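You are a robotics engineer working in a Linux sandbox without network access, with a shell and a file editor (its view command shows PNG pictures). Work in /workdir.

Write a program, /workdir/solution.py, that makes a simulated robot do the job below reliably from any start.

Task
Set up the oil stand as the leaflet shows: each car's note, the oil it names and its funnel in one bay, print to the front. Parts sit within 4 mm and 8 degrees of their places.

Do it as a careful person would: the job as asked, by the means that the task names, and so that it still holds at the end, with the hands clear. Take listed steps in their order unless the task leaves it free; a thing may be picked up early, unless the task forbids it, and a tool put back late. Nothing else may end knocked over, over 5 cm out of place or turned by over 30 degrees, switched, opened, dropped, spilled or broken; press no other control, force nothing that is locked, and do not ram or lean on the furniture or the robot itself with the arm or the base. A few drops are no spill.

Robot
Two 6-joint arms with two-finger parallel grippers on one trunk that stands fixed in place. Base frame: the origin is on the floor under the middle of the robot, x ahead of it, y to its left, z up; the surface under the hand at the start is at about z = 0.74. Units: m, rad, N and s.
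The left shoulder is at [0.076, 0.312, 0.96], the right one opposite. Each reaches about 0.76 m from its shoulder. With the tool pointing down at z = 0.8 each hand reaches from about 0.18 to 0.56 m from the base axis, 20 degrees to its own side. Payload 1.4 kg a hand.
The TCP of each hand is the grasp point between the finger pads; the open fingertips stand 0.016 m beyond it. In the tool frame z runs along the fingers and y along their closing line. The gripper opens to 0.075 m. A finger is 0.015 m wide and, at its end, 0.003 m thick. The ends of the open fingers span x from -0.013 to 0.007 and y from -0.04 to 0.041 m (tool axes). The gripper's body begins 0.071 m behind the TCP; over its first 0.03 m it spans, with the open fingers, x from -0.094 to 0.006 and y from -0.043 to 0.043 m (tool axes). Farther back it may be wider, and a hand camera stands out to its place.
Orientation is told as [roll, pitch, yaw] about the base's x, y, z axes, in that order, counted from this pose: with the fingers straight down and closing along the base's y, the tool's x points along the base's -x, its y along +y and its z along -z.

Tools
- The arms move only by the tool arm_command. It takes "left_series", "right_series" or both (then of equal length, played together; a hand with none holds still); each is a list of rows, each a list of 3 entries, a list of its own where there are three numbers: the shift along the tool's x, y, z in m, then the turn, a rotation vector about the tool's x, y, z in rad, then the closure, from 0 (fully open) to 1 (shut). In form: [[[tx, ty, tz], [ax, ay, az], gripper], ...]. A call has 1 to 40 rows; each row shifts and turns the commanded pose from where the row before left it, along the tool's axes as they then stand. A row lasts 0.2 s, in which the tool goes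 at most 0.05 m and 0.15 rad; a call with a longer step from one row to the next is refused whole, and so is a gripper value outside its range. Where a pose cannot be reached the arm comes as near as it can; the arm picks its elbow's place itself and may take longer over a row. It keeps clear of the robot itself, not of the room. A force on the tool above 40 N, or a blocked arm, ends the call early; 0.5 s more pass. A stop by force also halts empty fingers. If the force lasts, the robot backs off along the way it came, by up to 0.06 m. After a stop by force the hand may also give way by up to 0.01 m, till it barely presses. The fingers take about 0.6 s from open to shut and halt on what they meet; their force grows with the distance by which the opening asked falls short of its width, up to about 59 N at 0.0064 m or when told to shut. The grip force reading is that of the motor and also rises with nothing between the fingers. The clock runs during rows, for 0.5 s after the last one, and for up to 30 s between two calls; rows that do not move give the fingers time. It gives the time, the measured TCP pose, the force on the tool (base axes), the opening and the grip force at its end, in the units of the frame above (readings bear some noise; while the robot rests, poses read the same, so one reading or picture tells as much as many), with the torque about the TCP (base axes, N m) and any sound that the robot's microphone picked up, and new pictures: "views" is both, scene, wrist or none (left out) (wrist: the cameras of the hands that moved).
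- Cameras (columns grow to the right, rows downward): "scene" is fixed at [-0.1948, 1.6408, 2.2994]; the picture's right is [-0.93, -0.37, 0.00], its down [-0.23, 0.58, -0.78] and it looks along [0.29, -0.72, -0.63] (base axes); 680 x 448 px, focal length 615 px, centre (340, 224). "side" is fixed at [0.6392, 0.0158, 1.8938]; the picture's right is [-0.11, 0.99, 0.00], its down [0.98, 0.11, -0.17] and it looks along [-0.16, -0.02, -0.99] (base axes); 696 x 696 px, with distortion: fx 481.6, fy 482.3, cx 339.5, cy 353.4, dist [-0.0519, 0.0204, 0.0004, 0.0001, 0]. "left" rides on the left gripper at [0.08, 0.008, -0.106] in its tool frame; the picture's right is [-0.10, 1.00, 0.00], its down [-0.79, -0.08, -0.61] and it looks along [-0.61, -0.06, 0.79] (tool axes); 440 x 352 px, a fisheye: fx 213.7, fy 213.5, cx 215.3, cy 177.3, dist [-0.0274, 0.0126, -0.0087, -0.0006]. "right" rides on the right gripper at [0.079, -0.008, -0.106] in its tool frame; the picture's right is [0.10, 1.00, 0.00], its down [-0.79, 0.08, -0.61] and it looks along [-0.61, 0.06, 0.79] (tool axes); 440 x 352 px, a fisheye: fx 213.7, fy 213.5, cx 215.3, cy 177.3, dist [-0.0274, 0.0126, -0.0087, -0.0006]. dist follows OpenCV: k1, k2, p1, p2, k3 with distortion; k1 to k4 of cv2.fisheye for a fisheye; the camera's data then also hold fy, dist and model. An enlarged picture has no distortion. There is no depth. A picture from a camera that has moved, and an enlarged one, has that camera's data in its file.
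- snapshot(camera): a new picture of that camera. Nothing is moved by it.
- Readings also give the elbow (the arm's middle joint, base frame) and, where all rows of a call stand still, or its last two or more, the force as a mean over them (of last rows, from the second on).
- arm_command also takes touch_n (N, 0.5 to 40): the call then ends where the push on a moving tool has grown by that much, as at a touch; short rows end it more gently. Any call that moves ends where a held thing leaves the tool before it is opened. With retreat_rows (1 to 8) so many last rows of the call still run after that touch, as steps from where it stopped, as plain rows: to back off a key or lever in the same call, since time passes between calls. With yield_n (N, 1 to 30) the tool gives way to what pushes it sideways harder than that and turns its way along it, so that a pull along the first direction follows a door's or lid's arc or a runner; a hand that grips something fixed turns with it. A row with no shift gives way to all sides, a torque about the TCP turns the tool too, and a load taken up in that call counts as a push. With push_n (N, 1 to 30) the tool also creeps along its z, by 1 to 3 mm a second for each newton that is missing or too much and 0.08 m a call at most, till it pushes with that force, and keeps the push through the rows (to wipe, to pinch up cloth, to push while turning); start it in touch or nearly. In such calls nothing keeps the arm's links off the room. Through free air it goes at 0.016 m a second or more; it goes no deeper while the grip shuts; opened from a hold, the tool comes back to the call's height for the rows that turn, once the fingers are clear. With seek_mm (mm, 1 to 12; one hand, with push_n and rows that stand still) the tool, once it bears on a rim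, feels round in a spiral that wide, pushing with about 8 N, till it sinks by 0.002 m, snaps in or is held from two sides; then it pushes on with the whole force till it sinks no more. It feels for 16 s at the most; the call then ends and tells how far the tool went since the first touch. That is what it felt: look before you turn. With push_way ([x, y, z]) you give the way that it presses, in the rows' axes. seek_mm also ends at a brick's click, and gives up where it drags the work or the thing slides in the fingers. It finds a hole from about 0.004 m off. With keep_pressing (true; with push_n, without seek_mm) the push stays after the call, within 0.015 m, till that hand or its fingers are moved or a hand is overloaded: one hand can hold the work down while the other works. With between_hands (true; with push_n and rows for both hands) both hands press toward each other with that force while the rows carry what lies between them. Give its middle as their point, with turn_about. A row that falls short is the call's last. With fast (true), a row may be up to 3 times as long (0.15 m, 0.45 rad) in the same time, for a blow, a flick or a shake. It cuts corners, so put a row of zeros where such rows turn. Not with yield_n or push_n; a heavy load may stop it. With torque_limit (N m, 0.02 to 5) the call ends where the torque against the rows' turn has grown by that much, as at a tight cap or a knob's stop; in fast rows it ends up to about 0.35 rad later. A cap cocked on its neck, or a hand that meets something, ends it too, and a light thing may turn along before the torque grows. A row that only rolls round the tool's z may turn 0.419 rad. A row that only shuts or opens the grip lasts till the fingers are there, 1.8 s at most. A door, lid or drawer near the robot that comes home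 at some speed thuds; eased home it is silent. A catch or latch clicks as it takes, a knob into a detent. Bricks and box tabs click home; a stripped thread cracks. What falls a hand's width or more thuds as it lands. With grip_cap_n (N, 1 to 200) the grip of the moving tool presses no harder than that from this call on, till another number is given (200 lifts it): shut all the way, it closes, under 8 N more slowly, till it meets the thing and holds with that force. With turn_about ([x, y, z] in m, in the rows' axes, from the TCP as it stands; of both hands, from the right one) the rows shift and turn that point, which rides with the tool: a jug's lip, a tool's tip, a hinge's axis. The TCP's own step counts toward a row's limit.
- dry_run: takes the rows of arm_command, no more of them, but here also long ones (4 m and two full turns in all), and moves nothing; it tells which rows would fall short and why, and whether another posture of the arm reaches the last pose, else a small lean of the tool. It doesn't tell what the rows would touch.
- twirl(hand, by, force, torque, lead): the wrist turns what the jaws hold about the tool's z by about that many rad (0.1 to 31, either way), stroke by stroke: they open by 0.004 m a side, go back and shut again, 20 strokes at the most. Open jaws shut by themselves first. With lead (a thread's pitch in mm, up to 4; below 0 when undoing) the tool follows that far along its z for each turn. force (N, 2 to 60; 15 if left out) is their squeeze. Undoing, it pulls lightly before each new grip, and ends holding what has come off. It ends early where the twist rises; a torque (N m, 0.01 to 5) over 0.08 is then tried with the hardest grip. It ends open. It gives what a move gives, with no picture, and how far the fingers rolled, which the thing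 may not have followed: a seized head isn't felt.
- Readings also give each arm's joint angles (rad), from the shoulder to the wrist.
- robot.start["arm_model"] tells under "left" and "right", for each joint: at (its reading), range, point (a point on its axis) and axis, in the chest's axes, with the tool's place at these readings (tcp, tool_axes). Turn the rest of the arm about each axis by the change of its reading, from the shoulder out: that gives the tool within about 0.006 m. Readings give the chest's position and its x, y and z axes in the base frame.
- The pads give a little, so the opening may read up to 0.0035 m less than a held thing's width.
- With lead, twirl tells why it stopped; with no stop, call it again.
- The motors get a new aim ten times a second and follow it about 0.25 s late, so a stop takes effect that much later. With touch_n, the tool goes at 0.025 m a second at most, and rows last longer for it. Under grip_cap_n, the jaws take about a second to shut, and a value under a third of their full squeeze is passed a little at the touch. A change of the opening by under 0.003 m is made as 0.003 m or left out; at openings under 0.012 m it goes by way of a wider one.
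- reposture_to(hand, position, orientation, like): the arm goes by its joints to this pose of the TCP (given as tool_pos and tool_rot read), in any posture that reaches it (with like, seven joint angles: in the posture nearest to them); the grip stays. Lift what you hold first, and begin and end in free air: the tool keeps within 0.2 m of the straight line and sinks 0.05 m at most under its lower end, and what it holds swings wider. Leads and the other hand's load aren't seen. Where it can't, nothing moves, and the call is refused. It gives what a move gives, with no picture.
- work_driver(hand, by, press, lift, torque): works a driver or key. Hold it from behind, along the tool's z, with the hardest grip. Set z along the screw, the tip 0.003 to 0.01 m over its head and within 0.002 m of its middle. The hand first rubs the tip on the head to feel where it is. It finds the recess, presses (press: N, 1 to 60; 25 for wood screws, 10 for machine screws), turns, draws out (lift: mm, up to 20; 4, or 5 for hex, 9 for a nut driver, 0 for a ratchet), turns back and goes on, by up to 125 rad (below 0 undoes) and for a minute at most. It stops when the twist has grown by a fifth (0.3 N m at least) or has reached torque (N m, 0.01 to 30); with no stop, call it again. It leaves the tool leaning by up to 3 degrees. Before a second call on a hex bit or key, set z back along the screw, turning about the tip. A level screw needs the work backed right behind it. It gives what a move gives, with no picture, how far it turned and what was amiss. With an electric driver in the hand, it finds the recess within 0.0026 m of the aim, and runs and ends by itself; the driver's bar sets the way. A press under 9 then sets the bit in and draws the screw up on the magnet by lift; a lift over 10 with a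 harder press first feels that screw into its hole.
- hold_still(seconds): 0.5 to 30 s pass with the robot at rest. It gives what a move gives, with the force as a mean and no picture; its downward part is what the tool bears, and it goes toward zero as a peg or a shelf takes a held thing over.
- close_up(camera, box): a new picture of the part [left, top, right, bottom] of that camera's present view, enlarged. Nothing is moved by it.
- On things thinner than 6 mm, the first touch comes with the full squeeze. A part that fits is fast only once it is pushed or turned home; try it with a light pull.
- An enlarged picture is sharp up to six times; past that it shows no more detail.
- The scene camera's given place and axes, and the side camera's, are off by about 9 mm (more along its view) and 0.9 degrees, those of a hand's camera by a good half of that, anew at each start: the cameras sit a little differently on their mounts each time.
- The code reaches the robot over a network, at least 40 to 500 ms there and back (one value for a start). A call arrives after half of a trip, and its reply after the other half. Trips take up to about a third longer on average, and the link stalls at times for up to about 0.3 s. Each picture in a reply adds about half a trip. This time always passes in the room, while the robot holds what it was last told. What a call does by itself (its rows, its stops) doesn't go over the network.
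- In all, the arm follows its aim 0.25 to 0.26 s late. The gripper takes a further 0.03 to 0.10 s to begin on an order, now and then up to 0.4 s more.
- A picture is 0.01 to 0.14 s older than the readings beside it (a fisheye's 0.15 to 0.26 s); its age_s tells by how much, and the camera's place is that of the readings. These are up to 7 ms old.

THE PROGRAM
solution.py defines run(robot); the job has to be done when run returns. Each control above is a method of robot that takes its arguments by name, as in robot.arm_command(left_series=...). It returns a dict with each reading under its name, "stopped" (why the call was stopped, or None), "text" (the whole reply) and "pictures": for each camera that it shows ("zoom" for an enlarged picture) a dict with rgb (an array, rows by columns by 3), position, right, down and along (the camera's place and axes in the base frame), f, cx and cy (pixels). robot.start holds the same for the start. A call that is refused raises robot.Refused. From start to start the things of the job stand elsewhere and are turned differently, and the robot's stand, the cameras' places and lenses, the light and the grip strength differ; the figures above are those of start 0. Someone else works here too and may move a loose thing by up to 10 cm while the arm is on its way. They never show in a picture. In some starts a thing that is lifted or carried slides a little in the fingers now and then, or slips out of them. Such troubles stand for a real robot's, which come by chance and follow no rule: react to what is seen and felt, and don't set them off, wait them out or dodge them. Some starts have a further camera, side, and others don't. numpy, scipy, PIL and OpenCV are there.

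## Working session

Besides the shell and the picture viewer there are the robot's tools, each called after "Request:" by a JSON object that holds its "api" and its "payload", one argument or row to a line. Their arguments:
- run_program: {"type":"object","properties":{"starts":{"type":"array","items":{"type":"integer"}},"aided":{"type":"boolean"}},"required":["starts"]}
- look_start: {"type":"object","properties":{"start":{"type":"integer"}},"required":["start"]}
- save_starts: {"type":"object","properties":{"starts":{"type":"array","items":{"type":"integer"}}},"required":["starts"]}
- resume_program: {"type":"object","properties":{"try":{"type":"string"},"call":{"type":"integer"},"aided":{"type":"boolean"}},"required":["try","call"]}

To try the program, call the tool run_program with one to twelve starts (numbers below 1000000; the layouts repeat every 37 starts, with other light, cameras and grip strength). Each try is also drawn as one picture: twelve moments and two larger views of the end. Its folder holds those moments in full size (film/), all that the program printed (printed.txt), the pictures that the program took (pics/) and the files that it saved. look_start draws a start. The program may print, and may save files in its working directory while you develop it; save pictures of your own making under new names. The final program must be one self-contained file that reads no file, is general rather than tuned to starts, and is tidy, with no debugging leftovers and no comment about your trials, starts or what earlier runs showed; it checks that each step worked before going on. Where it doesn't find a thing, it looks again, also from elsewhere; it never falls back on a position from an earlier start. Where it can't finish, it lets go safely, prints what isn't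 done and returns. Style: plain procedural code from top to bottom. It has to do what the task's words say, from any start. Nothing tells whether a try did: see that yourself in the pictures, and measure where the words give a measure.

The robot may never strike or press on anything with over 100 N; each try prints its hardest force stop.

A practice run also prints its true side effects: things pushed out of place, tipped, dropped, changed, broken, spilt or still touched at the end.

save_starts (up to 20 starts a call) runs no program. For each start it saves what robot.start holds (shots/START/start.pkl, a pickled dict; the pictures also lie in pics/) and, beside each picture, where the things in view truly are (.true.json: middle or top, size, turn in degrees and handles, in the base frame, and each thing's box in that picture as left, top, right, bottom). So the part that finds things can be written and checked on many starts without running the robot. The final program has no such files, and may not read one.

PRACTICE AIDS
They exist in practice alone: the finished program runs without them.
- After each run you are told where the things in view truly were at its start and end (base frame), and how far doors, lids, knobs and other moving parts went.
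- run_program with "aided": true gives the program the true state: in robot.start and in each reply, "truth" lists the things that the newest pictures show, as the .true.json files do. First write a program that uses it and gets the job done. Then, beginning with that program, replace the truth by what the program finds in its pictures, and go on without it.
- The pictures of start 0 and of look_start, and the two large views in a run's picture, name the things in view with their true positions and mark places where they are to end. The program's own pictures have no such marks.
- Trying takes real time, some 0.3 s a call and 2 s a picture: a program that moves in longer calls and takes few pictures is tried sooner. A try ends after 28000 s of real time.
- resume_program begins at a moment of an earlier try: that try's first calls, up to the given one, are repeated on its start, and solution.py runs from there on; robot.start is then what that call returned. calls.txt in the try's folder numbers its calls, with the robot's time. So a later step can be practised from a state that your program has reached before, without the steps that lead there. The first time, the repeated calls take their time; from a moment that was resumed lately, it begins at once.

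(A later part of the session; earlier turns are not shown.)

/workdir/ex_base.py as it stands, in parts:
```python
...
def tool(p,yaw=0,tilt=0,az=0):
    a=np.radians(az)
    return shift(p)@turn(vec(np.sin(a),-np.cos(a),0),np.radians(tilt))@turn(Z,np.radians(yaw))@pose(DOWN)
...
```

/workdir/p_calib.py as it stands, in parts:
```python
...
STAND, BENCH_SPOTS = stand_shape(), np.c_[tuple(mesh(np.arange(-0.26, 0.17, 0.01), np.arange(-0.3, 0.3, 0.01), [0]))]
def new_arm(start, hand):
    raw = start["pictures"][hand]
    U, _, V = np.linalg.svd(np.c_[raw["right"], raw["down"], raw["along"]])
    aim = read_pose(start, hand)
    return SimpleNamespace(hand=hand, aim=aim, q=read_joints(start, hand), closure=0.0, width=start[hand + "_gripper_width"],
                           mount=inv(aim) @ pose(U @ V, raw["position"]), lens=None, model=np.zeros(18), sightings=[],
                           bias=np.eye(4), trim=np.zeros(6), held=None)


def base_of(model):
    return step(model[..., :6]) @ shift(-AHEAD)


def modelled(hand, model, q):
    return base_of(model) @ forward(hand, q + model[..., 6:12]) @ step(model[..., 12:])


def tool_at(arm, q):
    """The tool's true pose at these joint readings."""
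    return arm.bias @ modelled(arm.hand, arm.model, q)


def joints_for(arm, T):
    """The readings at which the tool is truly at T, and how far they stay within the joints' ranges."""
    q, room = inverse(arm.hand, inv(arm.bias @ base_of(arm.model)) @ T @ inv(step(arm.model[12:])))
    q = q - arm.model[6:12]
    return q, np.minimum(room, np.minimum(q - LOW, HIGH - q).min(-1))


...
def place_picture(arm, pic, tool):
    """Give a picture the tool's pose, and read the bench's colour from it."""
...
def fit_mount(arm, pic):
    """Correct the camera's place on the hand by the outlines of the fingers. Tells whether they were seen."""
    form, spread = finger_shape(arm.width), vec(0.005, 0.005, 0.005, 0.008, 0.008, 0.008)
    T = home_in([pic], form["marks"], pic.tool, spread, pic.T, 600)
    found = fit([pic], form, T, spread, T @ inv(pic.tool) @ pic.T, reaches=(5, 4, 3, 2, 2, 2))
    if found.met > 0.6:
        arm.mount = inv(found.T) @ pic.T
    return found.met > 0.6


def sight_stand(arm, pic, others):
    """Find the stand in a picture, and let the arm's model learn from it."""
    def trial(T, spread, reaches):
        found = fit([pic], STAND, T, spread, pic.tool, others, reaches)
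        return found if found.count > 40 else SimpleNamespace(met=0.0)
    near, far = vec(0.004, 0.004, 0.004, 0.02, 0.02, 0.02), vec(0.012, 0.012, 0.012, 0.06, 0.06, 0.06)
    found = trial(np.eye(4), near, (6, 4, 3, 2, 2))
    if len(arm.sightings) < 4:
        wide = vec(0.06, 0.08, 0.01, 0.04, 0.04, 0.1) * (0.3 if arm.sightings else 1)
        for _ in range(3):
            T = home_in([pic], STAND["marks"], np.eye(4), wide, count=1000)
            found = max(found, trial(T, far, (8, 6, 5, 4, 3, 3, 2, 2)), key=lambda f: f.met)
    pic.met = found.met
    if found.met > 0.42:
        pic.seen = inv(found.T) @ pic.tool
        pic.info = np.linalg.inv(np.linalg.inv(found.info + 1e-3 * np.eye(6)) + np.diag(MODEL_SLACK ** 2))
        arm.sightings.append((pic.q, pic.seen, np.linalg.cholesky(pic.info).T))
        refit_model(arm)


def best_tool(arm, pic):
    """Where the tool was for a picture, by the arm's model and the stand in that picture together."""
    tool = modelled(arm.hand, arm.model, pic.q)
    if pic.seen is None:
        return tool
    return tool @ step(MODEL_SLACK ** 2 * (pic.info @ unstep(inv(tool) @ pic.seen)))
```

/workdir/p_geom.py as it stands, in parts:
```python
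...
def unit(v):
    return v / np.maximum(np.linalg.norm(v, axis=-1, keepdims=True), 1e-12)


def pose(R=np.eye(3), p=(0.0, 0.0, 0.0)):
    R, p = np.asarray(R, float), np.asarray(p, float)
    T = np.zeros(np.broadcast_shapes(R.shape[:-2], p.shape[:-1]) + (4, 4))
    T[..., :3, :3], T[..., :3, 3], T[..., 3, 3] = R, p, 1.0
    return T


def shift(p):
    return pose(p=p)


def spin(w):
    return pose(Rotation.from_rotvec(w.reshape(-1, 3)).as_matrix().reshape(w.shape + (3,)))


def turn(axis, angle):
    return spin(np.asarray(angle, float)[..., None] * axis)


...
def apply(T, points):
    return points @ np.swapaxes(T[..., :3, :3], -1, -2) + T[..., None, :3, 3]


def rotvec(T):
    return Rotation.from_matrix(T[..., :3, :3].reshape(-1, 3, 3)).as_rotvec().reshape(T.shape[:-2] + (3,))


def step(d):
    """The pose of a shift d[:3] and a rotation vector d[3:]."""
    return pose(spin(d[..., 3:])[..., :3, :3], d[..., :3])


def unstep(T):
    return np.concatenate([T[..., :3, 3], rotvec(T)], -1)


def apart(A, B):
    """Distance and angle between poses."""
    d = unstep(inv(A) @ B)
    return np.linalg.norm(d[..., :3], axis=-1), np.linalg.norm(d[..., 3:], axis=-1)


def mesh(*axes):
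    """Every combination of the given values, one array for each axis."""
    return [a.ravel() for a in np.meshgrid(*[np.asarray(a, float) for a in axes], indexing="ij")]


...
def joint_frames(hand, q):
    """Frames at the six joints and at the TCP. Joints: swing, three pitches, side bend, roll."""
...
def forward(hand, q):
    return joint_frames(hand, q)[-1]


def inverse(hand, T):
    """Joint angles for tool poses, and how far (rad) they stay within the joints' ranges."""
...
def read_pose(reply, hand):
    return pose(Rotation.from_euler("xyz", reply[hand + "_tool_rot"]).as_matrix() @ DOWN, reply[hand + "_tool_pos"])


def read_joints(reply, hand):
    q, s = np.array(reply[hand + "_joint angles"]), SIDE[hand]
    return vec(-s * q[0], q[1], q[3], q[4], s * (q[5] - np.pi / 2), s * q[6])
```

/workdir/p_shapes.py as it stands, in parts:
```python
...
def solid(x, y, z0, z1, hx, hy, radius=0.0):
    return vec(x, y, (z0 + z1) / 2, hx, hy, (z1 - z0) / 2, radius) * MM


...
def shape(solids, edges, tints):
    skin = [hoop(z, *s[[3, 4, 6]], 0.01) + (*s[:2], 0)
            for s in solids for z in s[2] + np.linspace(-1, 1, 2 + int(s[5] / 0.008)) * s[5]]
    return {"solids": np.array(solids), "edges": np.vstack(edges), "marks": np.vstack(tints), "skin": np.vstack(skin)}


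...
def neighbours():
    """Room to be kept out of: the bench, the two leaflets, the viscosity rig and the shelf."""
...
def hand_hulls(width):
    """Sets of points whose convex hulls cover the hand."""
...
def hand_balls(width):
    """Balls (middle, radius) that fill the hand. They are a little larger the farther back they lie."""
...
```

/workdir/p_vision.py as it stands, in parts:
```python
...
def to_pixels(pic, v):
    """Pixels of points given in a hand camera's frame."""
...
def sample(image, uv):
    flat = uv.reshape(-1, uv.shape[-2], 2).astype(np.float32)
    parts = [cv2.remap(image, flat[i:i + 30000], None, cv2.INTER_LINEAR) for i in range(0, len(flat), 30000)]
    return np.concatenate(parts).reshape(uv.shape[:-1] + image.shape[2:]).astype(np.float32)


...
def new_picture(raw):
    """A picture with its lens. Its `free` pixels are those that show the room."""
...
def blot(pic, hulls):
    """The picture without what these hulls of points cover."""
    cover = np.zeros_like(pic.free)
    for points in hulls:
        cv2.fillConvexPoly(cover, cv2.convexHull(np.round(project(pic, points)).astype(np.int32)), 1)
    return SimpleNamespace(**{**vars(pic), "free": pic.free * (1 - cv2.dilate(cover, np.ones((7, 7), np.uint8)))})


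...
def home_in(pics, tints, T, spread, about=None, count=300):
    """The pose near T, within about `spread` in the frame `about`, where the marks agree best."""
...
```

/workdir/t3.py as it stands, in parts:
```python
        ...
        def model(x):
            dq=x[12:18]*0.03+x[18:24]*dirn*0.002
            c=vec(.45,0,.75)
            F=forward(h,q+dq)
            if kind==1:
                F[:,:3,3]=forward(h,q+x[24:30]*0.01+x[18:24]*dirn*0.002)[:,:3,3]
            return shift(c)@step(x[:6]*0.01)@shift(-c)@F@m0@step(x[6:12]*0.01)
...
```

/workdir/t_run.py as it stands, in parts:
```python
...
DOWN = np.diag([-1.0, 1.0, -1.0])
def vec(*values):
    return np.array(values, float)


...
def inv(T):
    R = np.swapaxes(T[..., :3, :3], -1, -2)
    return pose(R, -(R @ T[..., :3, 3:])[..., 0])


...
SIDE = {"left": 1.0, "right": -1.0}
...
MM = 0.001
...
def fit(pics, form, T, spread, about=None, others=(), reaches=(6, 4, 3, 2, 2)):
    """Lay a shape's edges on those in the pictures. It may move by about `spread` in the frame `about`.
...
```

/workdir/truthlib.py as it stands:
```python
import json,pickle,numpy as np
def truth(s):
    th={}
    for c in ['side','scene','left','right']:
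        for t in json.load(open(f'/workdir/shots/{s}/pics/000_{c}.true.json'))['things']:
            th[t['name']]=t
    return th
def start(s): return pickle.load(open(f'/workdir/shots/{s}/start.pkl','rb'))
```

View /workdir/v/a.png

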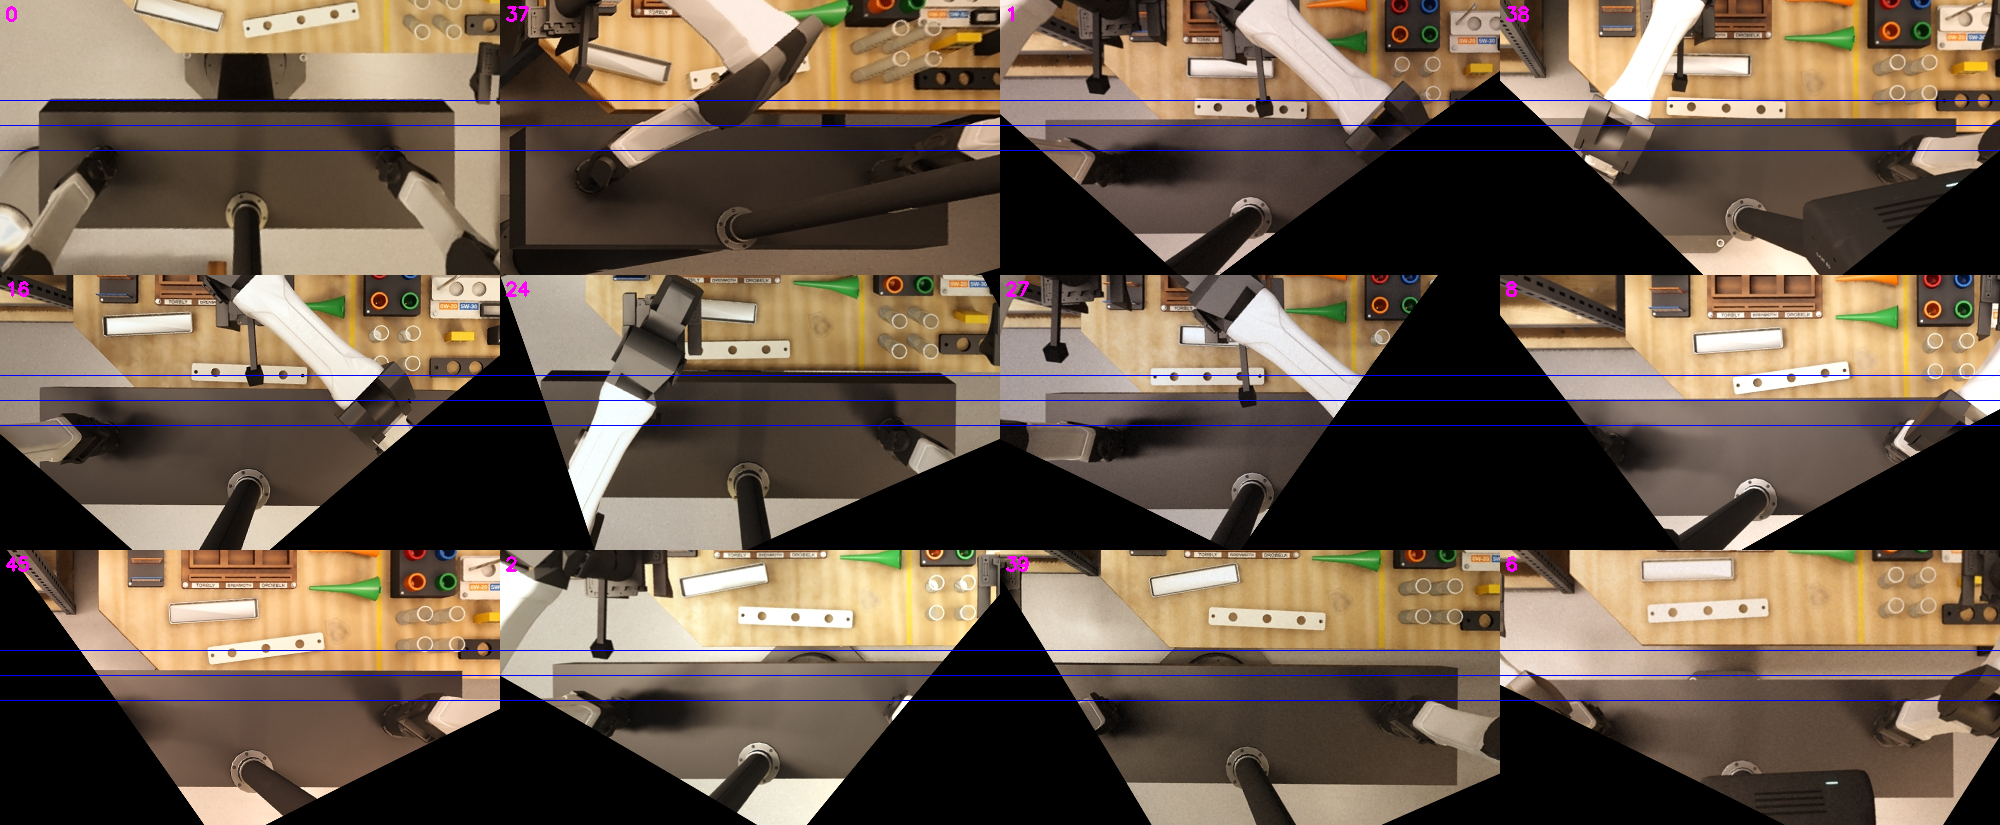

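```bash
cd /workdir && sed -i 's/parts=$(ls /parts=$(ls -U /' mk && ./mk t1.py
```

```text
  mount True [7.95 1.79 5.39 0.29 0.4  0.31]
  mount True [8.09 1.96 5.74 0.44 0.33 0.31]
  mount True [8.3  1.95 5.69 0.39 0.24 0.27]
  mount True [7.79 1.88 5.61 0.38 0.45 0.26]
007_start2 left t 6.6 
 met [0.75 0.77 0.74 0.76 0.78 0.7  0.7  0.7  0.64 0.68 0.76 0.74 0.71 0.64 0.79 0.78 0.77 0.77 0.76 0.72 0.71 0.71 0.71 0.78 0.68 0.73] 
 mm [7.6 3.8 2.5 0.9 0.6 0.6 1.1 1.1 0.3 0.4 0.6 1.1 0.9 0.2 0.4 1.7 0.9 0.7 0.7 0.9 0.7 0.9 0.3 0.3 0.4 1. ] 
 deg [2.  0.8 0.3 0.2 0.1 0.1 0.4 0.1 0.1 0.1 0.1 0.3 0.1 0.3 0.1 0.3 0.3 0.2 0.2 0.2 0.2 0.1 0.2 0.2 0.2 0.2]
  mount True [ 6.85 -7.66  7.73  0.26  0.31 -0.13]
  mount True [ 7.02 -7.26  7.34  0.37  0.24 -0.1 ]
  mount True [ 7.11 -7.32  7.46  0.34  0.17 -0.17]
  mount True [ 7.14 -7.23  7.56  0.45  0.17 -0.13]
007_start2 right t 7.0 
 met [0.72 0.74 0.67 0.63 0.64 0.74 0.76 0.77 0.66 0.72 0.73 0.65 0.7  0.75 0.24 0.62 0.64 0.68 0.68 0.73 0.76 0.75 0.72 0.67 0.72 0.68] 
 mm [10.9  3.5  7.   4.4  3.   1.2  1.   0.3  0.5  1.   0.6  1.   1.1  0.6  0.   0.8  1.   0.4  0.6  0.5  0.5  0.6  0.5  1.4  0.4  0.3] 
 deg [3.8 0.4 1.1 0.9 0.6 0.2 0.3 0.2 0.2 0.1 0.1 0.3 0.2 0.1 0.  0.4 0.2 0.1 0.2 0.  0.1 0.2 0.1 0.1 0.1 0.1]
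  mount True [ 2.54  0.4   6.52 -0.08  0.11  0.19]
  mount True [ 2.42  0.46  6.63 -0.04  0.19  0.27]
  mount True [2.07 0.6  6.49 0.02 0.33 0.24]
  mount True [ 2.75  0.48  6.62 -0.02  0.06  0.28]
007_start6 left t 6.8 
 met [0.74 0.76 0.81 0.75 0.76 0.76 0.75 0.71 0.66 0.3  0.8  0.77 0.72 0.79 0.67 0.77 0.81 0.77 0.77 0.79 0.74 0.78 0.78 0.72 0.76 0.71] 
 mm [69.   0.7  3.5  1.2  1.   1.8  1.6  1.   2.1  0.   0.8  1.5  0.7  1.2  0.5  0.8  0.8  0.7  0.5  1.2  1.2  0.6  1.1  0.8  1.   1.4] 
 deg [4.2 0.3 0.7 0.1 0.2 0.4 0.1 0.2 0.3 0.  0.4 0.3 0.2 0.2 0.2 0.1 0.2 0.2 0.2 0.2 0.2 0.1 0.2 0.1 0.2 0.4]
  mount True [-0.57 -8.47  2.91  0.3   0.26  0.11]
  mount True [-0.24 -7.74  2.55  0.58  0.14  0.13]
  mount True [-0.14 -8.22  3.02  0.48  0.07  0.13]
  mount True [ 0.   -8.52  3.02  0.22 -0.03  0.03]
007_start6 right t 7.7 
 met [0.72 0.64 0.66 0.74 0.65 0.69 0.69 0.65 0.13 0.3  0.74 0.69 0.69 0.68 0.62 0.61 0.68 0.65 0.67 0.63 0.65 0.61 0.69 0.66 0.67 0.65] 
 mm [80.4  3.9  1.   1.   0.3  1.3  3.8  0.7  0.   0.   1.   0.7  0.7  0.5  0.8  0.7  0.5  1.   0.4  0.7  1.3  0.3  0.4  0.9  0.6  0.3] 
 deg [2.4 1.6 0.2 0.7 0.1 0.2 0.3 0.1 0.  0.  0.2 0.2 0.3 0.1 0.3 0.2 0.1 0.1 0.1 0.1 0.4 0.1 0.1 0.3 0.2 0.1]
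  mount True [-6.6  -0.59 -2.02  0.26  0.31  0.37]
  mount True [-6.17 -0.57 -2.09  0.26  0.15  0.44]
  mount True [-6.4  -0.85 -1.91  0.14  0.25  0.36]
  mount True [-6.41 -0.61 -1.99  0.24  0.24  0.37]
007_start27 left t 6.0 
 met [0.75 0.69 0.73 0.76 0.79 0.73 0.77 0.76 0.68 0.79 0.68 0.79 0.73 0.73 0.69 0.68 0.71 0.78 0.78 0.79 0.78 0.75 0.73 0.7  0.78 0.8 ] 
 mm [106.5   3.    0.9   1.3   0.9   0.6   0.9   1.5   1.    0.8   1.2   0.7   0.8   0.6   0.8   0.7   0.7   0.8   0.9   0.6   0.7   1.1   1.    0.5   0.7   0.4] 
 deg [3.5 0.6 0.3 0.2 0.2 0.2 0.2 0.1 0.2 0.1 0.3 0.2 0.2 0.1 0.2 0.2 0.2 0.1 0.2 0.1 0.2 0.2 0.2 0.2 0.2 0. ]
  mount True [ 1.22  0.99 -0.8   0.35  0.24  0.31]
  mount True [ 1.69  1.3  -0.74  0.52  0.04  0.17]
  mount True [ 0.99  0.59 -0.82  0.19  0.31  0.14]
  mount True [ 1.7   0.87 -0.59  0.36  0.03  0.2 ]
007_start27 right t 5.8 
 met [0.68 0.72 0.69 0.72 0.66 0.62 0.67 0.58 0.62 0.57 0.61 0.67 0.68 0.74 0.65 0.61 0.58 0.76 0.71 0.64 0.66 0.59 0.67 0.68 0.72 0.72] 
 mm [105.5   7.9   0.6   0.9   0.4   1.2   1.5   1.5   1.    1.8   0.8   0.8   1.4   0.9   0.9   0.9   0.7   0.9   0.9   0.4   0.9   0.3   0.5   0.9   1.1   0.7] 
 deg [4.5 0.8 0.1 0.3 0.1 0.1 0.2 0.1 0.1 0.2 0.4 0.2 0.3 0.3 0.1 0.3 0.2 0.2 0.3 0.3 0.2 0.  0.1 0.2 0.2 0.2]
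```

View /workdir/v/a.png

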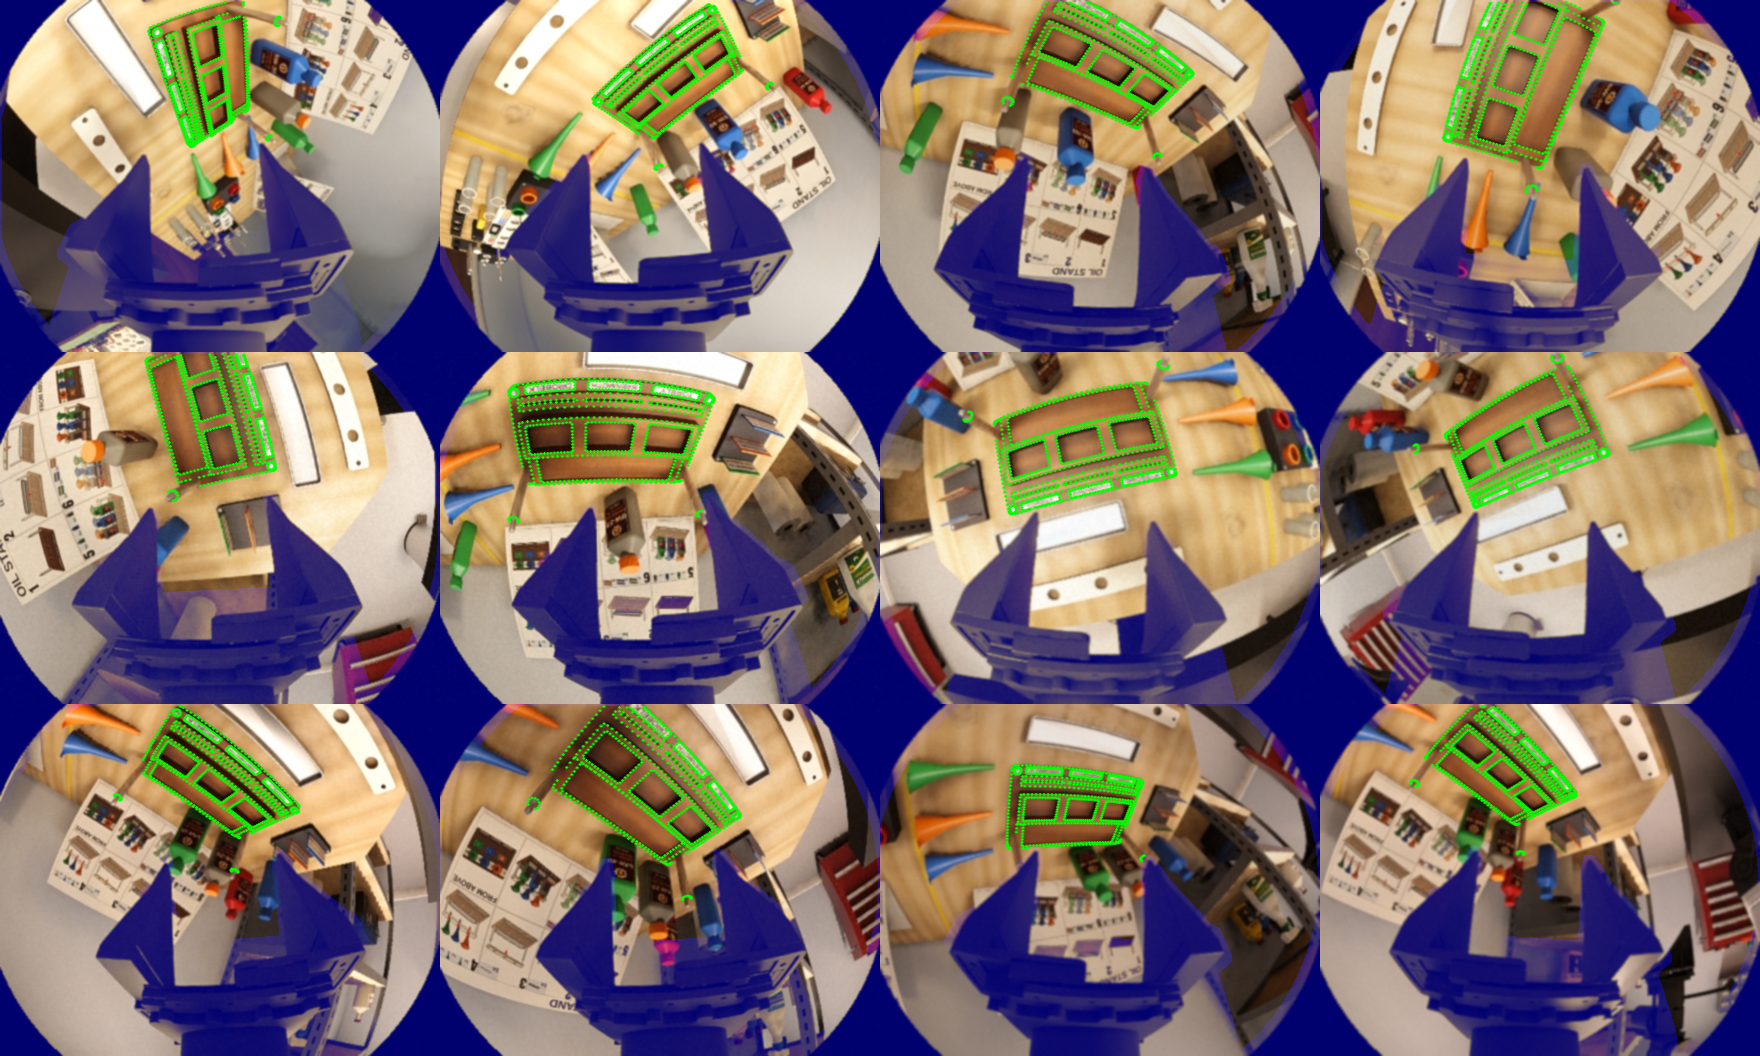

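```bash
cd /workdir && python - <<'E'
s=open('p_calib.py').read()
a=s.index('    near, far = vec(0.004'); b=s.index('    pic.met = found.met')
s=s[:a]+'''    near, far = vec(0.004, 0.004, 0.004, 0.02, 0.02, 0.02), vec(0.012, 0.012, 0.012, 0.06, 0.06, 0.06)
    wide = vec(0.06, 0.08, 0.01, 0.04, 0.04, 0.1) / (1 + min(len(arm.sightings), 4))
    found = trial(np.eye(4), near, (6, 4, 3, 2, 2))
    for _ in range(2 if arm.sightings else 5):
        if found.met < 0.58 and (found.met < 0.45 or len(arm.sightings) < 4):
            T = home_in([pic], STAND["marks"], np.eye(4), wide, count=1000)
            found = max(found, trial(T, far, (8, 6, 5, 4, 3, 3, 2, 2)), key=lambda f: f.met)
'''+s[b:]
s=s.replace("vec(0.005, 0.005, 0.005, 0.008, 0.008, 0.008)","vec(0.006, 0.006, 0.006, 0.008, 0.008, 0.008)")
s=s.replace("lens=None, model","mounts=[], model")
s=s.replace('''    """Correct the camera's place on the hand by the outlines of the fingers. Tells whether they were seen."""''','''    """Correct the camera's place on the hand by the outlines of the fingers."""''')
s=s.replace('''    T = home_in([pic], form["marks"], pic.tool, spread, pic.T, 600)
    found = fit([pic], form, T, spread, T @ inv(pic.tool) @ pic.T, reaches=(5, 4, 3, 2, 2, 2))
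    if found.met > 0.6:
        arm.mount = inv(found.T) @ pic.T
    return found.met > 0.6
''','''    T = pic.tool
    if not arm.mounts:
        T = home_in([pic], form["marks"], T, spread * vec(1, 1, 1, 0, 0, 0), pic.T, 600)
    found = fit([pic], form, T, spread, T @ inv(pic.tool) @ pic.T, reaches=(5, 4, 3, 2, 2, 2))
    if found.met > 0.6:
        arm.mounts.append(inv(found.T) @ pic.T)
        mount = arm.mount @ step(unstep(inv(arm.mount) @ np.array(arm.mounts)).mean(0))
        arm.sightings = [(q, seen @ arm.mount @ inv(mount), root) for q, seen, root in arm.sightings]
        arm.mount = mount
''')
s=s.replace("        pic.seen = inv(found.T) @ pic.tool\n","        pic.seen = inv(found.T) @ pic.T\n")
s=s.replace("arm.sightings.append((pic.q, pic.seen, np","arm.sightings.append((pic.q, pic.seen @ inv(arm.mount), np")
s=s.replace("unstep(inv(tool) @ pic.seen)))","unstep(inv(tool) @ pic.seen @ inv(arm.mount))))")
open('p_calib.py','w').write(s)
E
cat > p_plan.py <<'E'


# ---------------------------------------------------------------- room and routes

FAR = 0.03
SURROUNDINGS = neighbours() + [(np.eye(4), STAND["solids"])]
CROSSBEAM = np.array([solid(25, 0, 825, 895, 138, 417), solid(-50, 0, 895, 1800, 35, 35, 35)])
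UNSEEN = np.eye(4), np.array([solid(0, 0, 0, 150, 300, 450)])
LINK_BALLS = {2: vec(*[(0, 0, z, 52) for z in range(0, 220, 40)]) * MM,
              3: vec((0, -18, 0, 42), (0, 18, 0, 42), (0, 0, -35, 36)) * MM,
              4: vec(*[(x, 0, 0, 38) for x in (-42, -14, 14, 42)]) * MM}


def gaps(bodies, balls):
    """How far each ball (middle, radius) is from the nearest body, up to FAR."""
    flat = balls.reshape(-1, 4)
    gap = np.full(len(flat), FAR)
    for T, solids in bodies:
        p, reach = apply(inv(T), flat[:, :3]), flat[:, 3] + FAR
        near = np.arange(len(flat))
        for i in (2, 0, 1):
            low, high = (solids[:, i] - solids[:, 3 + i]).min(), (solids[:, i] + solids[:, 3 + i]).max()
            near = near[np.abs(p[near, i] - (low + high) / 2) < (high - low) / 2 + reach[near]]
        dx, dy, dz = np.moveaxis(np.abs(p[near, None] - solids[:, :3]) - solids[:, 3:6] + solids[:, 6:] * (1, 1, 0), -1, 0)
        across = corner_gap(dx, dy) - solids[:, 6]
        gap[near] = np.minimum(gap[near], corner_gap(across, dz).min(1) - flat[near, 3])
    return gap.reshape(balls.shape[:-1])


def corner_gap(a, b):
    return np.hypot(np.maximum(a, 0), np.maximum(b, 0)) + np.minimum(np.maximum(a, b), 0)


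def carried(T, balls):
    points = apply(T, balls[:, :3])
    return np.concatenate([points, np.broadcast_to(balls[:, 3:], points.shape[:-1] + (1,))], -1)


def skin_balls(thing, T=np.eye(4)):
    return np.insert(apply(T, thing.form["skin"]), 3, 0.0, axis=-1)


def arm_balls(arm, q, own):
    """The balls of the arm's links, the forearm's first, and then those given in the tool's frame."""
    frames = arm.bias @ base_of(arm.model) @ np.array(joint_frames(arm.hand, q + arm.model[6:12]))
    return np.concatenate([carried(frames[k], balls) for k, balls in LINK_BALLS.items()]
                          + [carried(frames[6] @ step(arm.model[12:]), own)], -2)


def own_balls(arm):
    balls = hand_balls(arm.width)
    return np.vstack([balls, skin_balls(arm.held, arm.held.in_hand)]) if arm.held else balls


def room(arm, q, bodies, own):
    """The arm's least clearance in each posture, from the bodies and of the hand from its own forearm."""
    balls = arm_balls(arm, q, own)
    fore, hand = balls[..., None, :len(LINK_BALLS[2]), :], balls[..., -len(own)::1, None, :][..., own[:, 0] ** 2 + own[:, 1] ** 2 > 0.003, :, :]
    to_self = np.linalg.norm(fore[..., :3] - hand[..., :3], axis=-1) - fore[..., 3] - hand[..., 3] + 0.02
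    return np.minimum(gaps(bodies, balls).min(-1), to_self.min((-1, -2)))


def bodies_of(job, *left_out):
    return [(t.T, t.form["solids"]) for t in job.things.values() if t.T is not None and not any(t is o for o in left_out)]


def obstacles(job, arm, *left_out):
    robot = [(base_of(arm.model), CROSSBEAM)]
    return SURROUNDINGS + robot + bodies_of(job, arm.held, *left_out) + ([] if job.surveyed else [UNSEEN])


def between(a, b, grain=0.025):
    return np.linspace(a, b, 2 + int(np.abs(b - a).max() / grain))


def route(job, arm, goal):
    """Postures from here to the goal between which the arm can go straight by its joints, or None."""
    bodies, own = obstacles(job, arm), own_balls(arm)
    ends = np.array([aimed_joints(arm), goal])
    end_tools, end_room = tool_at(arm, ends), room(arm, ends, bodies, own)
    up = arm.held.in_hand[:3, 2] if arm.held and arm.held.kind in UPRIGHT else None

    def free(q):
        tools = tool_at(arm, q)
        far, angle = apart(tools[:, None], end_tools)
        ok = room(arm, q, bodies, own) > np.minimum((end_room - 0.0015 + 0.12 * far + 0.01 * angle).min(1), 0.022)
        return ok if up is None else ok & (tools[:, 2, :3] @ up > min(0.85, (end_tools[:, 2, :3] @ up).min() - 0.1))

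    if free(between(*ends)).all():
        return list(ends)
    for count, scatter in ((400, 1.0), (2500, 1.6)):
        away = [shift(d * way) @ T for T in end_tools for d in (0.02, 0.04, 0.07, 0.11)
                for way in (Z, -T[:3, 2], unit(Z - T[:3, 2]))]
        line = tool_at(arm, ends[0] + np.clip(RANDOM.uniform(-0.3, 1.3, (count, 1)), 0, 1) * (ends[1] - ends[0]))
        noise = RANDOM.normal(size=(count, 6)) * vec(0.07, 0.07, 0.06, 0.25, 0.25, 0.35) * RANDOM.uniform(0.2, scatter, (count, 1))
        tools = pose(spin(noise[:, 3:])[:, :3, :3] @ line[:, :3, :3], line[:, :3, 3] + noise[:, :3] + (-0.02, 0, 0.06))
        q, slack = joints_for(arm, np.concatenate([away, tools]))
        nodes = np.vstack([ends, q[slack > 0.05][free(q[slack > 0.05])][:500]])
        cost = np.linalg.norm((nodes[:, None] - nodes) * vec(1, 1, 0.8, 0.5, 0.4, 0.3), axis=-1) + 0.12
        checked = set()
        for _ in range(count // 4):
            before = dijkstra(cost, indices=1, return_predecessors=True)[1]
            if before[0] < 0:
                break
            chain = [0]
            while chain[-1] != 1:
                chain.append(before[chain[-1]])
            for i, j in zip(chain, chain[1:]):
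                if (i, j) not in checked and not free(between(nodes[i], nodes[j])).all():
                    cost[i, j] = cost[j, i] = 0
                    break
                checked.add((i, j))
            else:
                return list(nodes[chain])
    return None


def in_view(pic, cameras, points):
    """For cameras like the picture's at these poses: how well each point would show, from 0 to 1."""
    v = apply(inv(cameras), points)
    inner = cv2.erode(pic.free, np.ones((15, 15), np.uint8), borderValue=0)
    return sample(inner, to_pixels(pic, v)) * np.minimum(0.2 / np.linalg.norm(v, axis=-1), 1)


def viewpoints(job, arm, points, earlier):
    """Postures, the best first, that show the points and the stand, and from other sides than earlier pictures."""
    eyes = points[RANDOM.integers(len(points), size=8000)] + RANDOM.normal(size=(8000, 3)) * (0.13, 0.13, 0)
    eyes[:, 2] = RANDOM.uniform(0.15, 0.42, 8000)
    facing = spin(RANDOM.normal(size=(8000, 3)) * (0.5, 0.5, 0)) @ turn(Z, RANDOM.uniform(-np.pi, np.pi, 8000))
    q, slack = joints_for(arm, shift(eyes) @ facing @ pose(DOWN) @ shift(-arm.mount[:3, 3]))
    q = q[slack > 0.12]
    cameras = tool_at(arm, q) @ arm.mount
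    ways = unit(cameras[:, None, :3, 3] - points)
    worth = in_view(arm.pic, cameras, points) * np.clip(2 * ways[..., 2], 0, 1)
    for pic in earlier:
        alike = np.exp(3 * ((ways * unit(pic.T[:3, 3] - points)).sum(-1) - 1))
        worth *= 1 - (0.3 + 0.7 * alike) * in_view(pic, pic.T, points)
    score = worth.mean(1) * (0.15 + (in_view(arm.pic, cameras, STAND["marks"][::4, :3]) > 0).mean(1) ** 2)
    for seen in arm.sightings[-8:]:
        score *= 1 - 0.5 * np.exp(-((q - seen[0]) ** 2).sum(1) / 0.7)
    q = q[np.argsort(-score * np.exp(-0.06 * np.abs(q - arm.q).sum(1)))[:400]]
    return q[room(arm, q, obstacles(job, arm), own_balls(arm)) > 0.025]
E
cat > p_move.py <<'E'


# ---------------------------------------------------------------- moving and looking


class Setback(Exception):
    """A step did not work."""


def aimed_joints(arm):
    return inverse(arm.hand, arm.aim)[0]


def timed(arm, q, pace):
    """Tool poses, one for each row, along a close chain of postures, starting and ending gently."""
    T = forward(arm.hand, q)
    far, angle = apart(T[:-1], T[1:])
    length = np.r_[0, np.cumsum(np.maximum.reduce([far / 0.045, angle / 0.14, np.abs(np.diff(q, axis=0)).max(1) / 0.16]))]
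    t = np.linspace(0, 1, int(1.5 * length[-1] / pace) + 3)[1:]
    return forward(arm.hand, np.array([np.interp(t * t * (3 - 2 * t) * length[-1], length, joint) for joint in q.T]).T)


def send(job, arm, poses, **options):
    """Command the tool through these poses, as the robot reckons them."""
    for i in range(0, len(poses), 40):
        chain = np.concatenate([[arm.aim], poses[i:i + 40]])
        rows = [[d[:3].tolist(), d[3:].tolist(), arm.closure] for d in unstep(inv(chain[:-1]) @ chain[1:])]
        reply = job.robot.arm_command(**{arm.hand + "_series": rows}, **options)
        arm.aim, arm.q, arm.width = chain[-1], read_joints(reply, arm.hand), reply[arm.hand + "_gripper_width"]
        if reply["stopped"]:
            arm.aim = read_pose(reply, arm.hand)
            raise Setback(f"the {arm.hand} arm was stopped: {reply['stopped']}")


def follow(job, arm, postures):
    pace = 0.6 if arm.held else 1.0
    send(job, arm, np.concatenate([timed(arm, between(a, b), pace) for a, b in zip(postures, postures[1:])]))
    arm.bias, arm.trim = np.eye(4), np.zeros(6)


def travel(job, arm, goal):
    """Go to a posture by a free route, with the other arm out of the way."""
    for other in job.arms.values():
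        if other is not arm:
            park(job, other)
    postures = route(job, arm, goal)
    if postures is None:
        raise Setback(f"no free way for the {arm.hand} arm")
    follow(job, arm, postures)


def parked_joints(arm):
    return inverse(arm.hand, shift(vec(0.17, 0.46 * SIDE[arm.hand], 1.03)) @ turn(Z, 0.7 * SIDE[arm.hand]) @ pose(DOWN))[0]


def park(job, arm):
    if np.abs(aimed_joints(arm) - parked_joints(arm)).max() > 0.05:
        postures = route(job, arm, parked_joints(arm))
        if postures is None:
            raise Setback(f"no way back for the {arm.hand} arm")
        follow(job, arm, postures)


def glide(job, arm, *stops, pace=0.35):
    """Go in straight lines through true poses of the tool."""
    q, poses = aimed_joints(arm), []
    for stop in stops:
        here = tool_at(arm, q - arm.trim)
        t = np.linspace(0, 1, 12)[:, None]
        line, slack = joints_for(arm, pose((here @ spin(t * rotvec(inv(here) @ stop)))[:, :3, :3], here[:3, 3] * (1 - t) + stop[:3, 3] * t))
        if slack[-1] < -0.03:
            raise Setback(f"out of the {arm.hand} arm's reach")
        poses.append(timed(arm, np.vstack([q, line[1:] + arm.trim]), pace))
        q = line[-1] + arm.trim
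    send(job, arm, np.concatenate(poses))


def look(job, arm):
    """Take a picture with the hand's camera, and learn from it where the hand truly is."""
    reply = job.robot.snapshot(camera=arm.hand)
    arm.q, arm.width = read_joints(reply, arm.hand), reply[arm.hand + "_gripper_width"]
    pic = new_picture(reply["pictures"][arm.hand])
    pic.hand, pic.q, pic.seen = arm.hand, arm.q, None
    place_picture(arm, pic, modelled(arm.hand, arm.model, arm.q))
    if len(arm.mounts) < 4 and not arm.held:
        fit_mount(arm, pic)
        place_picture(arm, pic, pic.tool)
    arm.pic = pic = blot(pic, [apply(pic.tool, points) for points in hand_hulls(arm.width)])
    if arm.held:
        arm.held.T = pic.tool @ arm.held.in_hand
    sight_stand(arm, pic, bodies_of(job))
    place_picture(arm, pic, best_tool(arm, pic))
    arm.bias = pic.tool @ inv(modelled(arm.hand, arm.model, arm.q))
    return pic


def look_at(job, arm, points, earlier=()):
    """Take a picture of the points from a new side."""
    for q in viewpoints(job, arm, points, earlier)[:5]:
        if route(job, arm, q) is not None:
            travel(job, arm, q)
            return look(job, arm)
    raise Setback(f"no viewpoint for the {arm.hand} hand")


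def rise(job, arm):
    """From wherever the hand starts, go up clear of the bench and out to its side."""
    here = aimed_joints(arm)
    above, slack = inverse(arm.hand, shift(max(1.0 - arm.aim[2, 3], 0) * Z) @ arm.aim)
    if slack < 0:
        above = here - vec(0, 0.45, 0, 0, 0, 0)
    follow(job, arm, [here, above, parked_joints(arm)])


def find_stand(job, arm):
    """Look ahead, and then to either side, until the hand's camera has seen the stand and the fingers."""
    side = SIDE[arm.hand]
    for x, y, lean in ((0.33, 0.1, 0.15), (0.3, 0.2, 0.3), (0.36, 0.0, 0.2), (0.27, 0.08, 0.0)):
        view = shift(vec(x, y * side, 1.02)) @ turn(Z, -0.3 * side) @ turn(Y, -lean - 0.15) @ pose(DOWN)
        follow(job, arm, [aimed_joints(arm), inverse(arm.hand, view)[0]])
        pic = look(job, arm)
        if arm.sightings and arm.mounts:
            return pic
    raise Setback(f"the {arm.hand} hand does not find the stand")
E
cat > p_find.py <<'E'


# ---------------------------------------------------------------- finding things

UPRIGHT = ("tray", "rail", "bottle")


def on_bench(points, margin=0.0):
    x, y = points[..., 0], points[..., 1]
    inside = np.minimum.reduce([x + 0.285, 0.325 - y, (0.46 + x - y) * 0.707, y + 0.42, 0.4 - x])
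    return (inside > margin) & ((x < 0.2 - margin) | (np.abs(y + 0.01) > 0.21 + margin))


def bench_grid(pitch, height=0.0):
    points = np.c_[tuple(mesh(np.arange(-0.28, 0.33, pitch), np.arange(-0.42, 0.33, pitch), [height]))]
    return points[on_bench(points)]


def survey(job):
    """Pictures of the whole bench, taken by both hands."""
    pics, points = [], bench_grid(0.05, 0.03)
    for arm in job.arms.values():
        rise(job, arm)
    for arm in job.arms.values():
        for other in job.arms.values():
            park(job, other)
        pics.append(find_stand(job, arm))
        for _ in range(5):
            pics.append(look_at(job, arm, points[points[:, 1] * SIDE[arm.hand] > -0.12], pics))
    for pic in pics:
        place_picture(job.arms[pic.hand], pic, best_tool(job.arms[pic.hand], pic))
    return pics
E
cat > d_survey.py <<'E'

import pickle,time
np.set_printoptions(precision=2,suppress=True,linewidth=170)
def run(robot):
    t0=time.process_time()
    job=SimpleNamespace(robot=robot,arms={h:new_arm(robot.start,h) for h in SIDE},things={},surveyed=False)
    pics=survey(job)
    park(job,job.arms['right'])
    tr={t['name']:t for t in robot.start['truth']}
    print('cpu %.1f'%(time.process_time()-t0),'met',np.array([p.met for p in pics]),[len(a.mounts) for a in job.arms.values()])
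    pickle.dump(dict(pics=pics,arms=job.arms,truth=tr),open('survey.pkl','wb'))
E
cat > t2.py <<'E'
for h in SIDE:
    a=SimpleNamespace(hand=h); print(np.degrees(parked_joints(a))); side=SIDE[h]
    for x, y, lean in ((0.33, 0.1, 0.15), (0.3, 0.2, 0.3), (0.36, 0.0, 0.2), (0.27, 0.08, 0.0)):
        view = shift(vec(x, y * side, 1.02)) @ turn(Z, -0.3 * side) @ turn(Y, -lean - 0.15) @ pose(DOWN); q,m=inverse(h,view); print(np.degrees(q),m)
import truthlib
for s in range(49):
    st=truthlib.start(s)
    for h in SIDE:
        T=read_pose(st,h)
        if T[2,3]<0.99: print(s,h,T[:3,3],inverse(h, shift(max(1.0 - T[2, 3], 0) * Z) @ T)[1])
E
./mk t2.py; ./mk sol d_survey.py
```

```text
[ 52.67  -6.69  99.45  87.23  -0.   -12.56]
[-36.94   8.69  85.49  69.58   5.73  18.93] 0.32056795242837044
[-23.4  -16.12 110.3   60.17   2.7    5.6 ] 0.48490058058449814
[-46.02  28.37  59.4   74.5    9.52  27.35] 0.2347696310194698
[-44.71   9.22  84.55  78.6    3.96  27.26] 0.16322539245694778
[-52.67  -6.69  99.45  87.23  -0.    12.56]
[ 36.94   8.69  85.49  69.58  -5.73 -18.93] 0.32056795242837044
[ 23.4  -16.12 110.3   60.17  -2.7   -5.6 ] 0.48490058058449814
[ 46.02  28.37  59.4   74.5   -9.52 -27.35] 0.2347696310194698
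[ 44.71   9.22  84.55  78.6   -3.96 -27.26] 0.16322539245694778
40 right [ 0.39 -0.3   0.88] 0.02038111268657561
```

```bash
cd /workdir && python - <<'E'
s=open('p_move.py').read()
s=s.replace("    return inverse(arm.hand, shift(vec(0.17, 0.46 * SIDE[arm.hand], 1.03)) @ turn(Z, 0.7 * SIDE[arm.hand]) @ pose(DOWN))[0]","    return vec(0.95 * SIDE[arm.hand], -0.2, 1.75, 1.4, 0, 0)")
open('p_move.py','w').write(s)
E
echo 'print(forward("left",parked_joints(SimpleNamespace(hand="left"))))' > t2.py; ./mk t2.py; ./mk sol d_survey.py
```

```text
[[-0.57 -0.81  0.11  0.18]
 [-0.8   0.58  0.15  0.47]
 [-0.19  0.   -0.98  1.04]
 [ 0.    0.    0.    1.  ]]
```

Request:
{"api": "run_program", "payload": {
  "starts": [0,1],
  "aided": true
}}

```text
start 0: the program crashed; ended at 12 s after 4 calls; force stops 0; side effects: none; picture: runs/010_start0/film.png
truly, at the start (base frame, m): drip tray middle [0.344, 0.156, 0.749], turned -104.0 degrees; funnel rail middle [0.326, -0.125, 0.746], turned -81.0 degrees; orange oil note middle [0.51, 0.215, 0.768], turned -90.0 degrees; small grey oil bottle middle [0.671, -0.028, 0.813], turned 142.0 degrees; small orange funnel middle [0.545, -0.232, 0.76], turned 33.0 degrees; blue oil note middle [0.468, 0.215, 0.768], turned -90.0 degrees; small blue oil bottle middle [0.608, 0.225, 0.813], turned 108.0 degrees; small blue funnel middle [0.63, -0.232, 0.76], turned 33.0 degrees; green oil note middle [0.552, 0.215, 0.768], turned -90.0 degrees; small green oil bottle middle [0.815, -0.304, 0.813], turned -165.0 degrees; small green funnel middle [0.45, -0.232, 0.76], turned 147.0 degrees; measuring glass middle [0.32, -0.446, 0.782], turned -90.0 degrees; measuring glass middle [0.32, -0.378, 0.782], turned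 -90.0 degrees; measuring glass middle [0.385, -0.446, 0.782], turned -90.0 degrees; measuring glass middle [0.385, -0.378, 0.782], turned -90.0 degrees; yellow timer middle [0.383, -0.565, 0.766], turned -90.0 degrees
truly, at the end (base frame, m): drip tray middle [0.344, 0.156, 0.749], turned -104.0 degrees; funnel rail middle [0.326, -0.125, 0.746], turned -81.0 degrees; orange oil note middle [0.51, 0.215, 0.768], turned -90.0 degrees; small grey oil bottle middle [0.671, -0.028, 0.813], turned 142.0 degrees; small orange funnel middle [0.545, -0.232, 0.76], turned 33.0 degrees; blue oil note middle [0.468, 0.215, 0.768], turned -90.0 degrees; small blue oil bottle middle [0.608, 0.225, 0.813], turned 108.0 degrees; small blue funnel middle [0.63, -0.232, 0.76], turned 33.0 degrees; green oil note middle [0.552, 0.215, 0.768], turned -90.0 degrees; small green oil bottle middle [0.815, -0.304, 0.813], turned -165.0 degrees; small green funnel middle [0.45, -0.232, 0.76], turned 147.0 degrees; measuring glass middle [0.32, -0.446, 0.782], turned -90.0 degrees; measuring glass middle [0.32, -0.378, 0.782], turned -90.0 degrees; measuring glass middle [0.385, -0.446, 0.782], turned -90.0 degrees; measuring glass middle [0.385, -0.378, 0.782], turned -90.0 degrees; yellow timer middle [0.383, -0.565, 0.766], turned -90.0 degrees
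Traceback (most recent call last):
  File "solution.py", line 931, in run
    pics=survey(job)
  File "solution.py", line 919, in survey
    pics.append(find_stand(job, arm))
                ~~~~~~~~~~^^^^^^^^^^
  File "solution.py", line 889, in find_stand
    pic = look(job, arm)
  File "solution.py", line 849, in look
    arm.q, arm.width = read_joints(reply, arm.hand), reply[arm.hand + "_gripper_width"]
                       ~~~~~~~~~~~^^^^^^^^^^^^^^^^^
  File "solution.py", line 127, in read_joints
    q, s = np.array(reply[hand + "_joint angles"]), SIDE[hand]
                    ~~~~~^^^^^^^^^^^^^^^^^^^^^^^^
KeyError: 'left_joint angles'

start 1: the program crashed; ended at 14 s after 4 calls; force stops 0; side effects: none; picture: runs/010_start1/film.png
truly, at the start (base frame, m): drip tray middle [0.292, 0.068, 0.749], turned -91.0 degrees; funnel rail middle [0.195, 0.021, 0.746], turned -92.0 degrees; orange oil note middle [0.41, 0.265, 0.768], turned -90.0 degrees; small grey oil bottle middle [0.553, 0.038, 0.813], turned 170.0 degrees; small orange funnel middle [0.445, -0.182, 0.76], turned 33.0 degrees; blue oil note middle [0.368, 0.265, 0.768], turned -90.0 degrees; small blue oil bottle middle [0.562, 0.2, 0.813], turned -120.0 degrees; small blue funnel middle [0.53, -0.182, 0.76], turned 33.0 degrees; green oil note middle [0.452, 0.265, 0.768], turned -90.0 degrees; small green oil bottle middle [0.62, -0.247, 0.813], turned -76.0 degrees; small green funnel middle [0.35, -0.182, 0.76], turned 147.0 degrees; measuring glass middle [0.285, -0.328, 0.782], turned -90.0 degrees; measuring glass middle [0.22, -0.328, 0.782], turned -90.0 degrees; orange flow cup middle [0.359, -0.328, 0.771], turned -90.0 degrees; red flow cup middle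 [0.427, -0.328, 0.771], turned -90.0 degrees; measuring glass middle [0.285, -0.396, 0.782], turned -90.0 degrees
truly, at the end (base frame, m): drip tray middle [0.292, 0.068, 0.749], turned -91.0 degrees; funnel rail middle [0.195, 0.021, 0.746], turned -92.0 degrees; orange oil note middle [0.41, 0.265, 0.768], turned -90.0 degrees; small grey oil bottle middle [0.553, 0.038, 0.813], turned 170.0 degrees; small orange funnel middle [0.445, -0.182, 0.76], turned 33.0 degrees; blue oil note middle [0.368, 0.265, 0.768], turned -90.0 degrees; small blue oil bottle middle [0.562, 0.2, 0.813], turned -120.0 degrees; small blue funnel middle [0.53, -0.182, 0.76], turned 33.0 degrees; green oil note middle [0.452, 0.265, 0.768], turned -90.0 degrees; small green oil bottle middle [0.62, -0.247, 0.813], turned -76.0 degrees; small green funnel middle [0.35, -0.182, 0.76], turned 147.0 degrees; dial thermometer middle [0.287, -0.609, 0.791], turned -90.0 degrees; measuring glass middle [0.22, -0.396, 0.782], turned -90.0 degrees; yellow timer middle [0.283, -0.515, 0.766], turned -90.0 degrees; measuring glass middle [0.285, -0.396, 0.782], turned -90.0 degrees; measuring glass middle [0.22, -0.328, 0.782], turned -90.0 degrees
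Traceback (most recent call last):
  File "solution.py", line 931, in run
    pics=survey(job)
  File "solution.py", line 919, in survey
    pics.append(find_stand(job, arm))
                ~~~~~~~~~~^^^^^^^^^^
  File "solution.py", line 889, in find_stand
    pic = look(job, arm)
  File "solution.py", line 849, in look
    arm.q, arm.width = read_joints(reply, arm.hand), reply[arm.hand + "_gripper_width"]
                       ~~~~~~~~~~~^^^^^^^^^^^^^^^^^
  File "solution.py", line 127, in read_joints
    q, s = np.array(reply[hand + "_joint angles"]), SIDE[hand]
                    ~~~~~^^^^^^^^^^^^^^^^^^^^^^^^
KeyError: 'left_joint angles'
```

```bash
cd /workdir && python - <<'E'
s=open('p_move.py').read()
s=s.replace('''            raise Setback(f"the {arm.hand} arm was stopped: {reply['stopped']}")
''','''            raise Setback(f"the {arm.hand} arm was stopped: {reply['stopped']}")
    return reply
''')
s=s.replace('''    reply = job.robot.snapshot(camera=arm.hand)
    arm.q, arm.width = read_joints(reply, arm.hand), reply[arm.hand + "_gripper_width"]
    pic = new_picture(reply["pictures"][arm.hand])
''','''    pic = new_picture(send(job, arm, [arm.aim], views="wrist")["pictures"][arm.hand])
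''')
open('p_move.py','w').write(s)
E
./mk sol d_survey.py; wc -l p_*.py
```

```text
  104 p_calib.py
   32 p_find.py
  129 p_geom.py
  123 p_move.py
  142 p_plan.py
  234 p_shapes.py
  159 p_vision.py
  923 total
```

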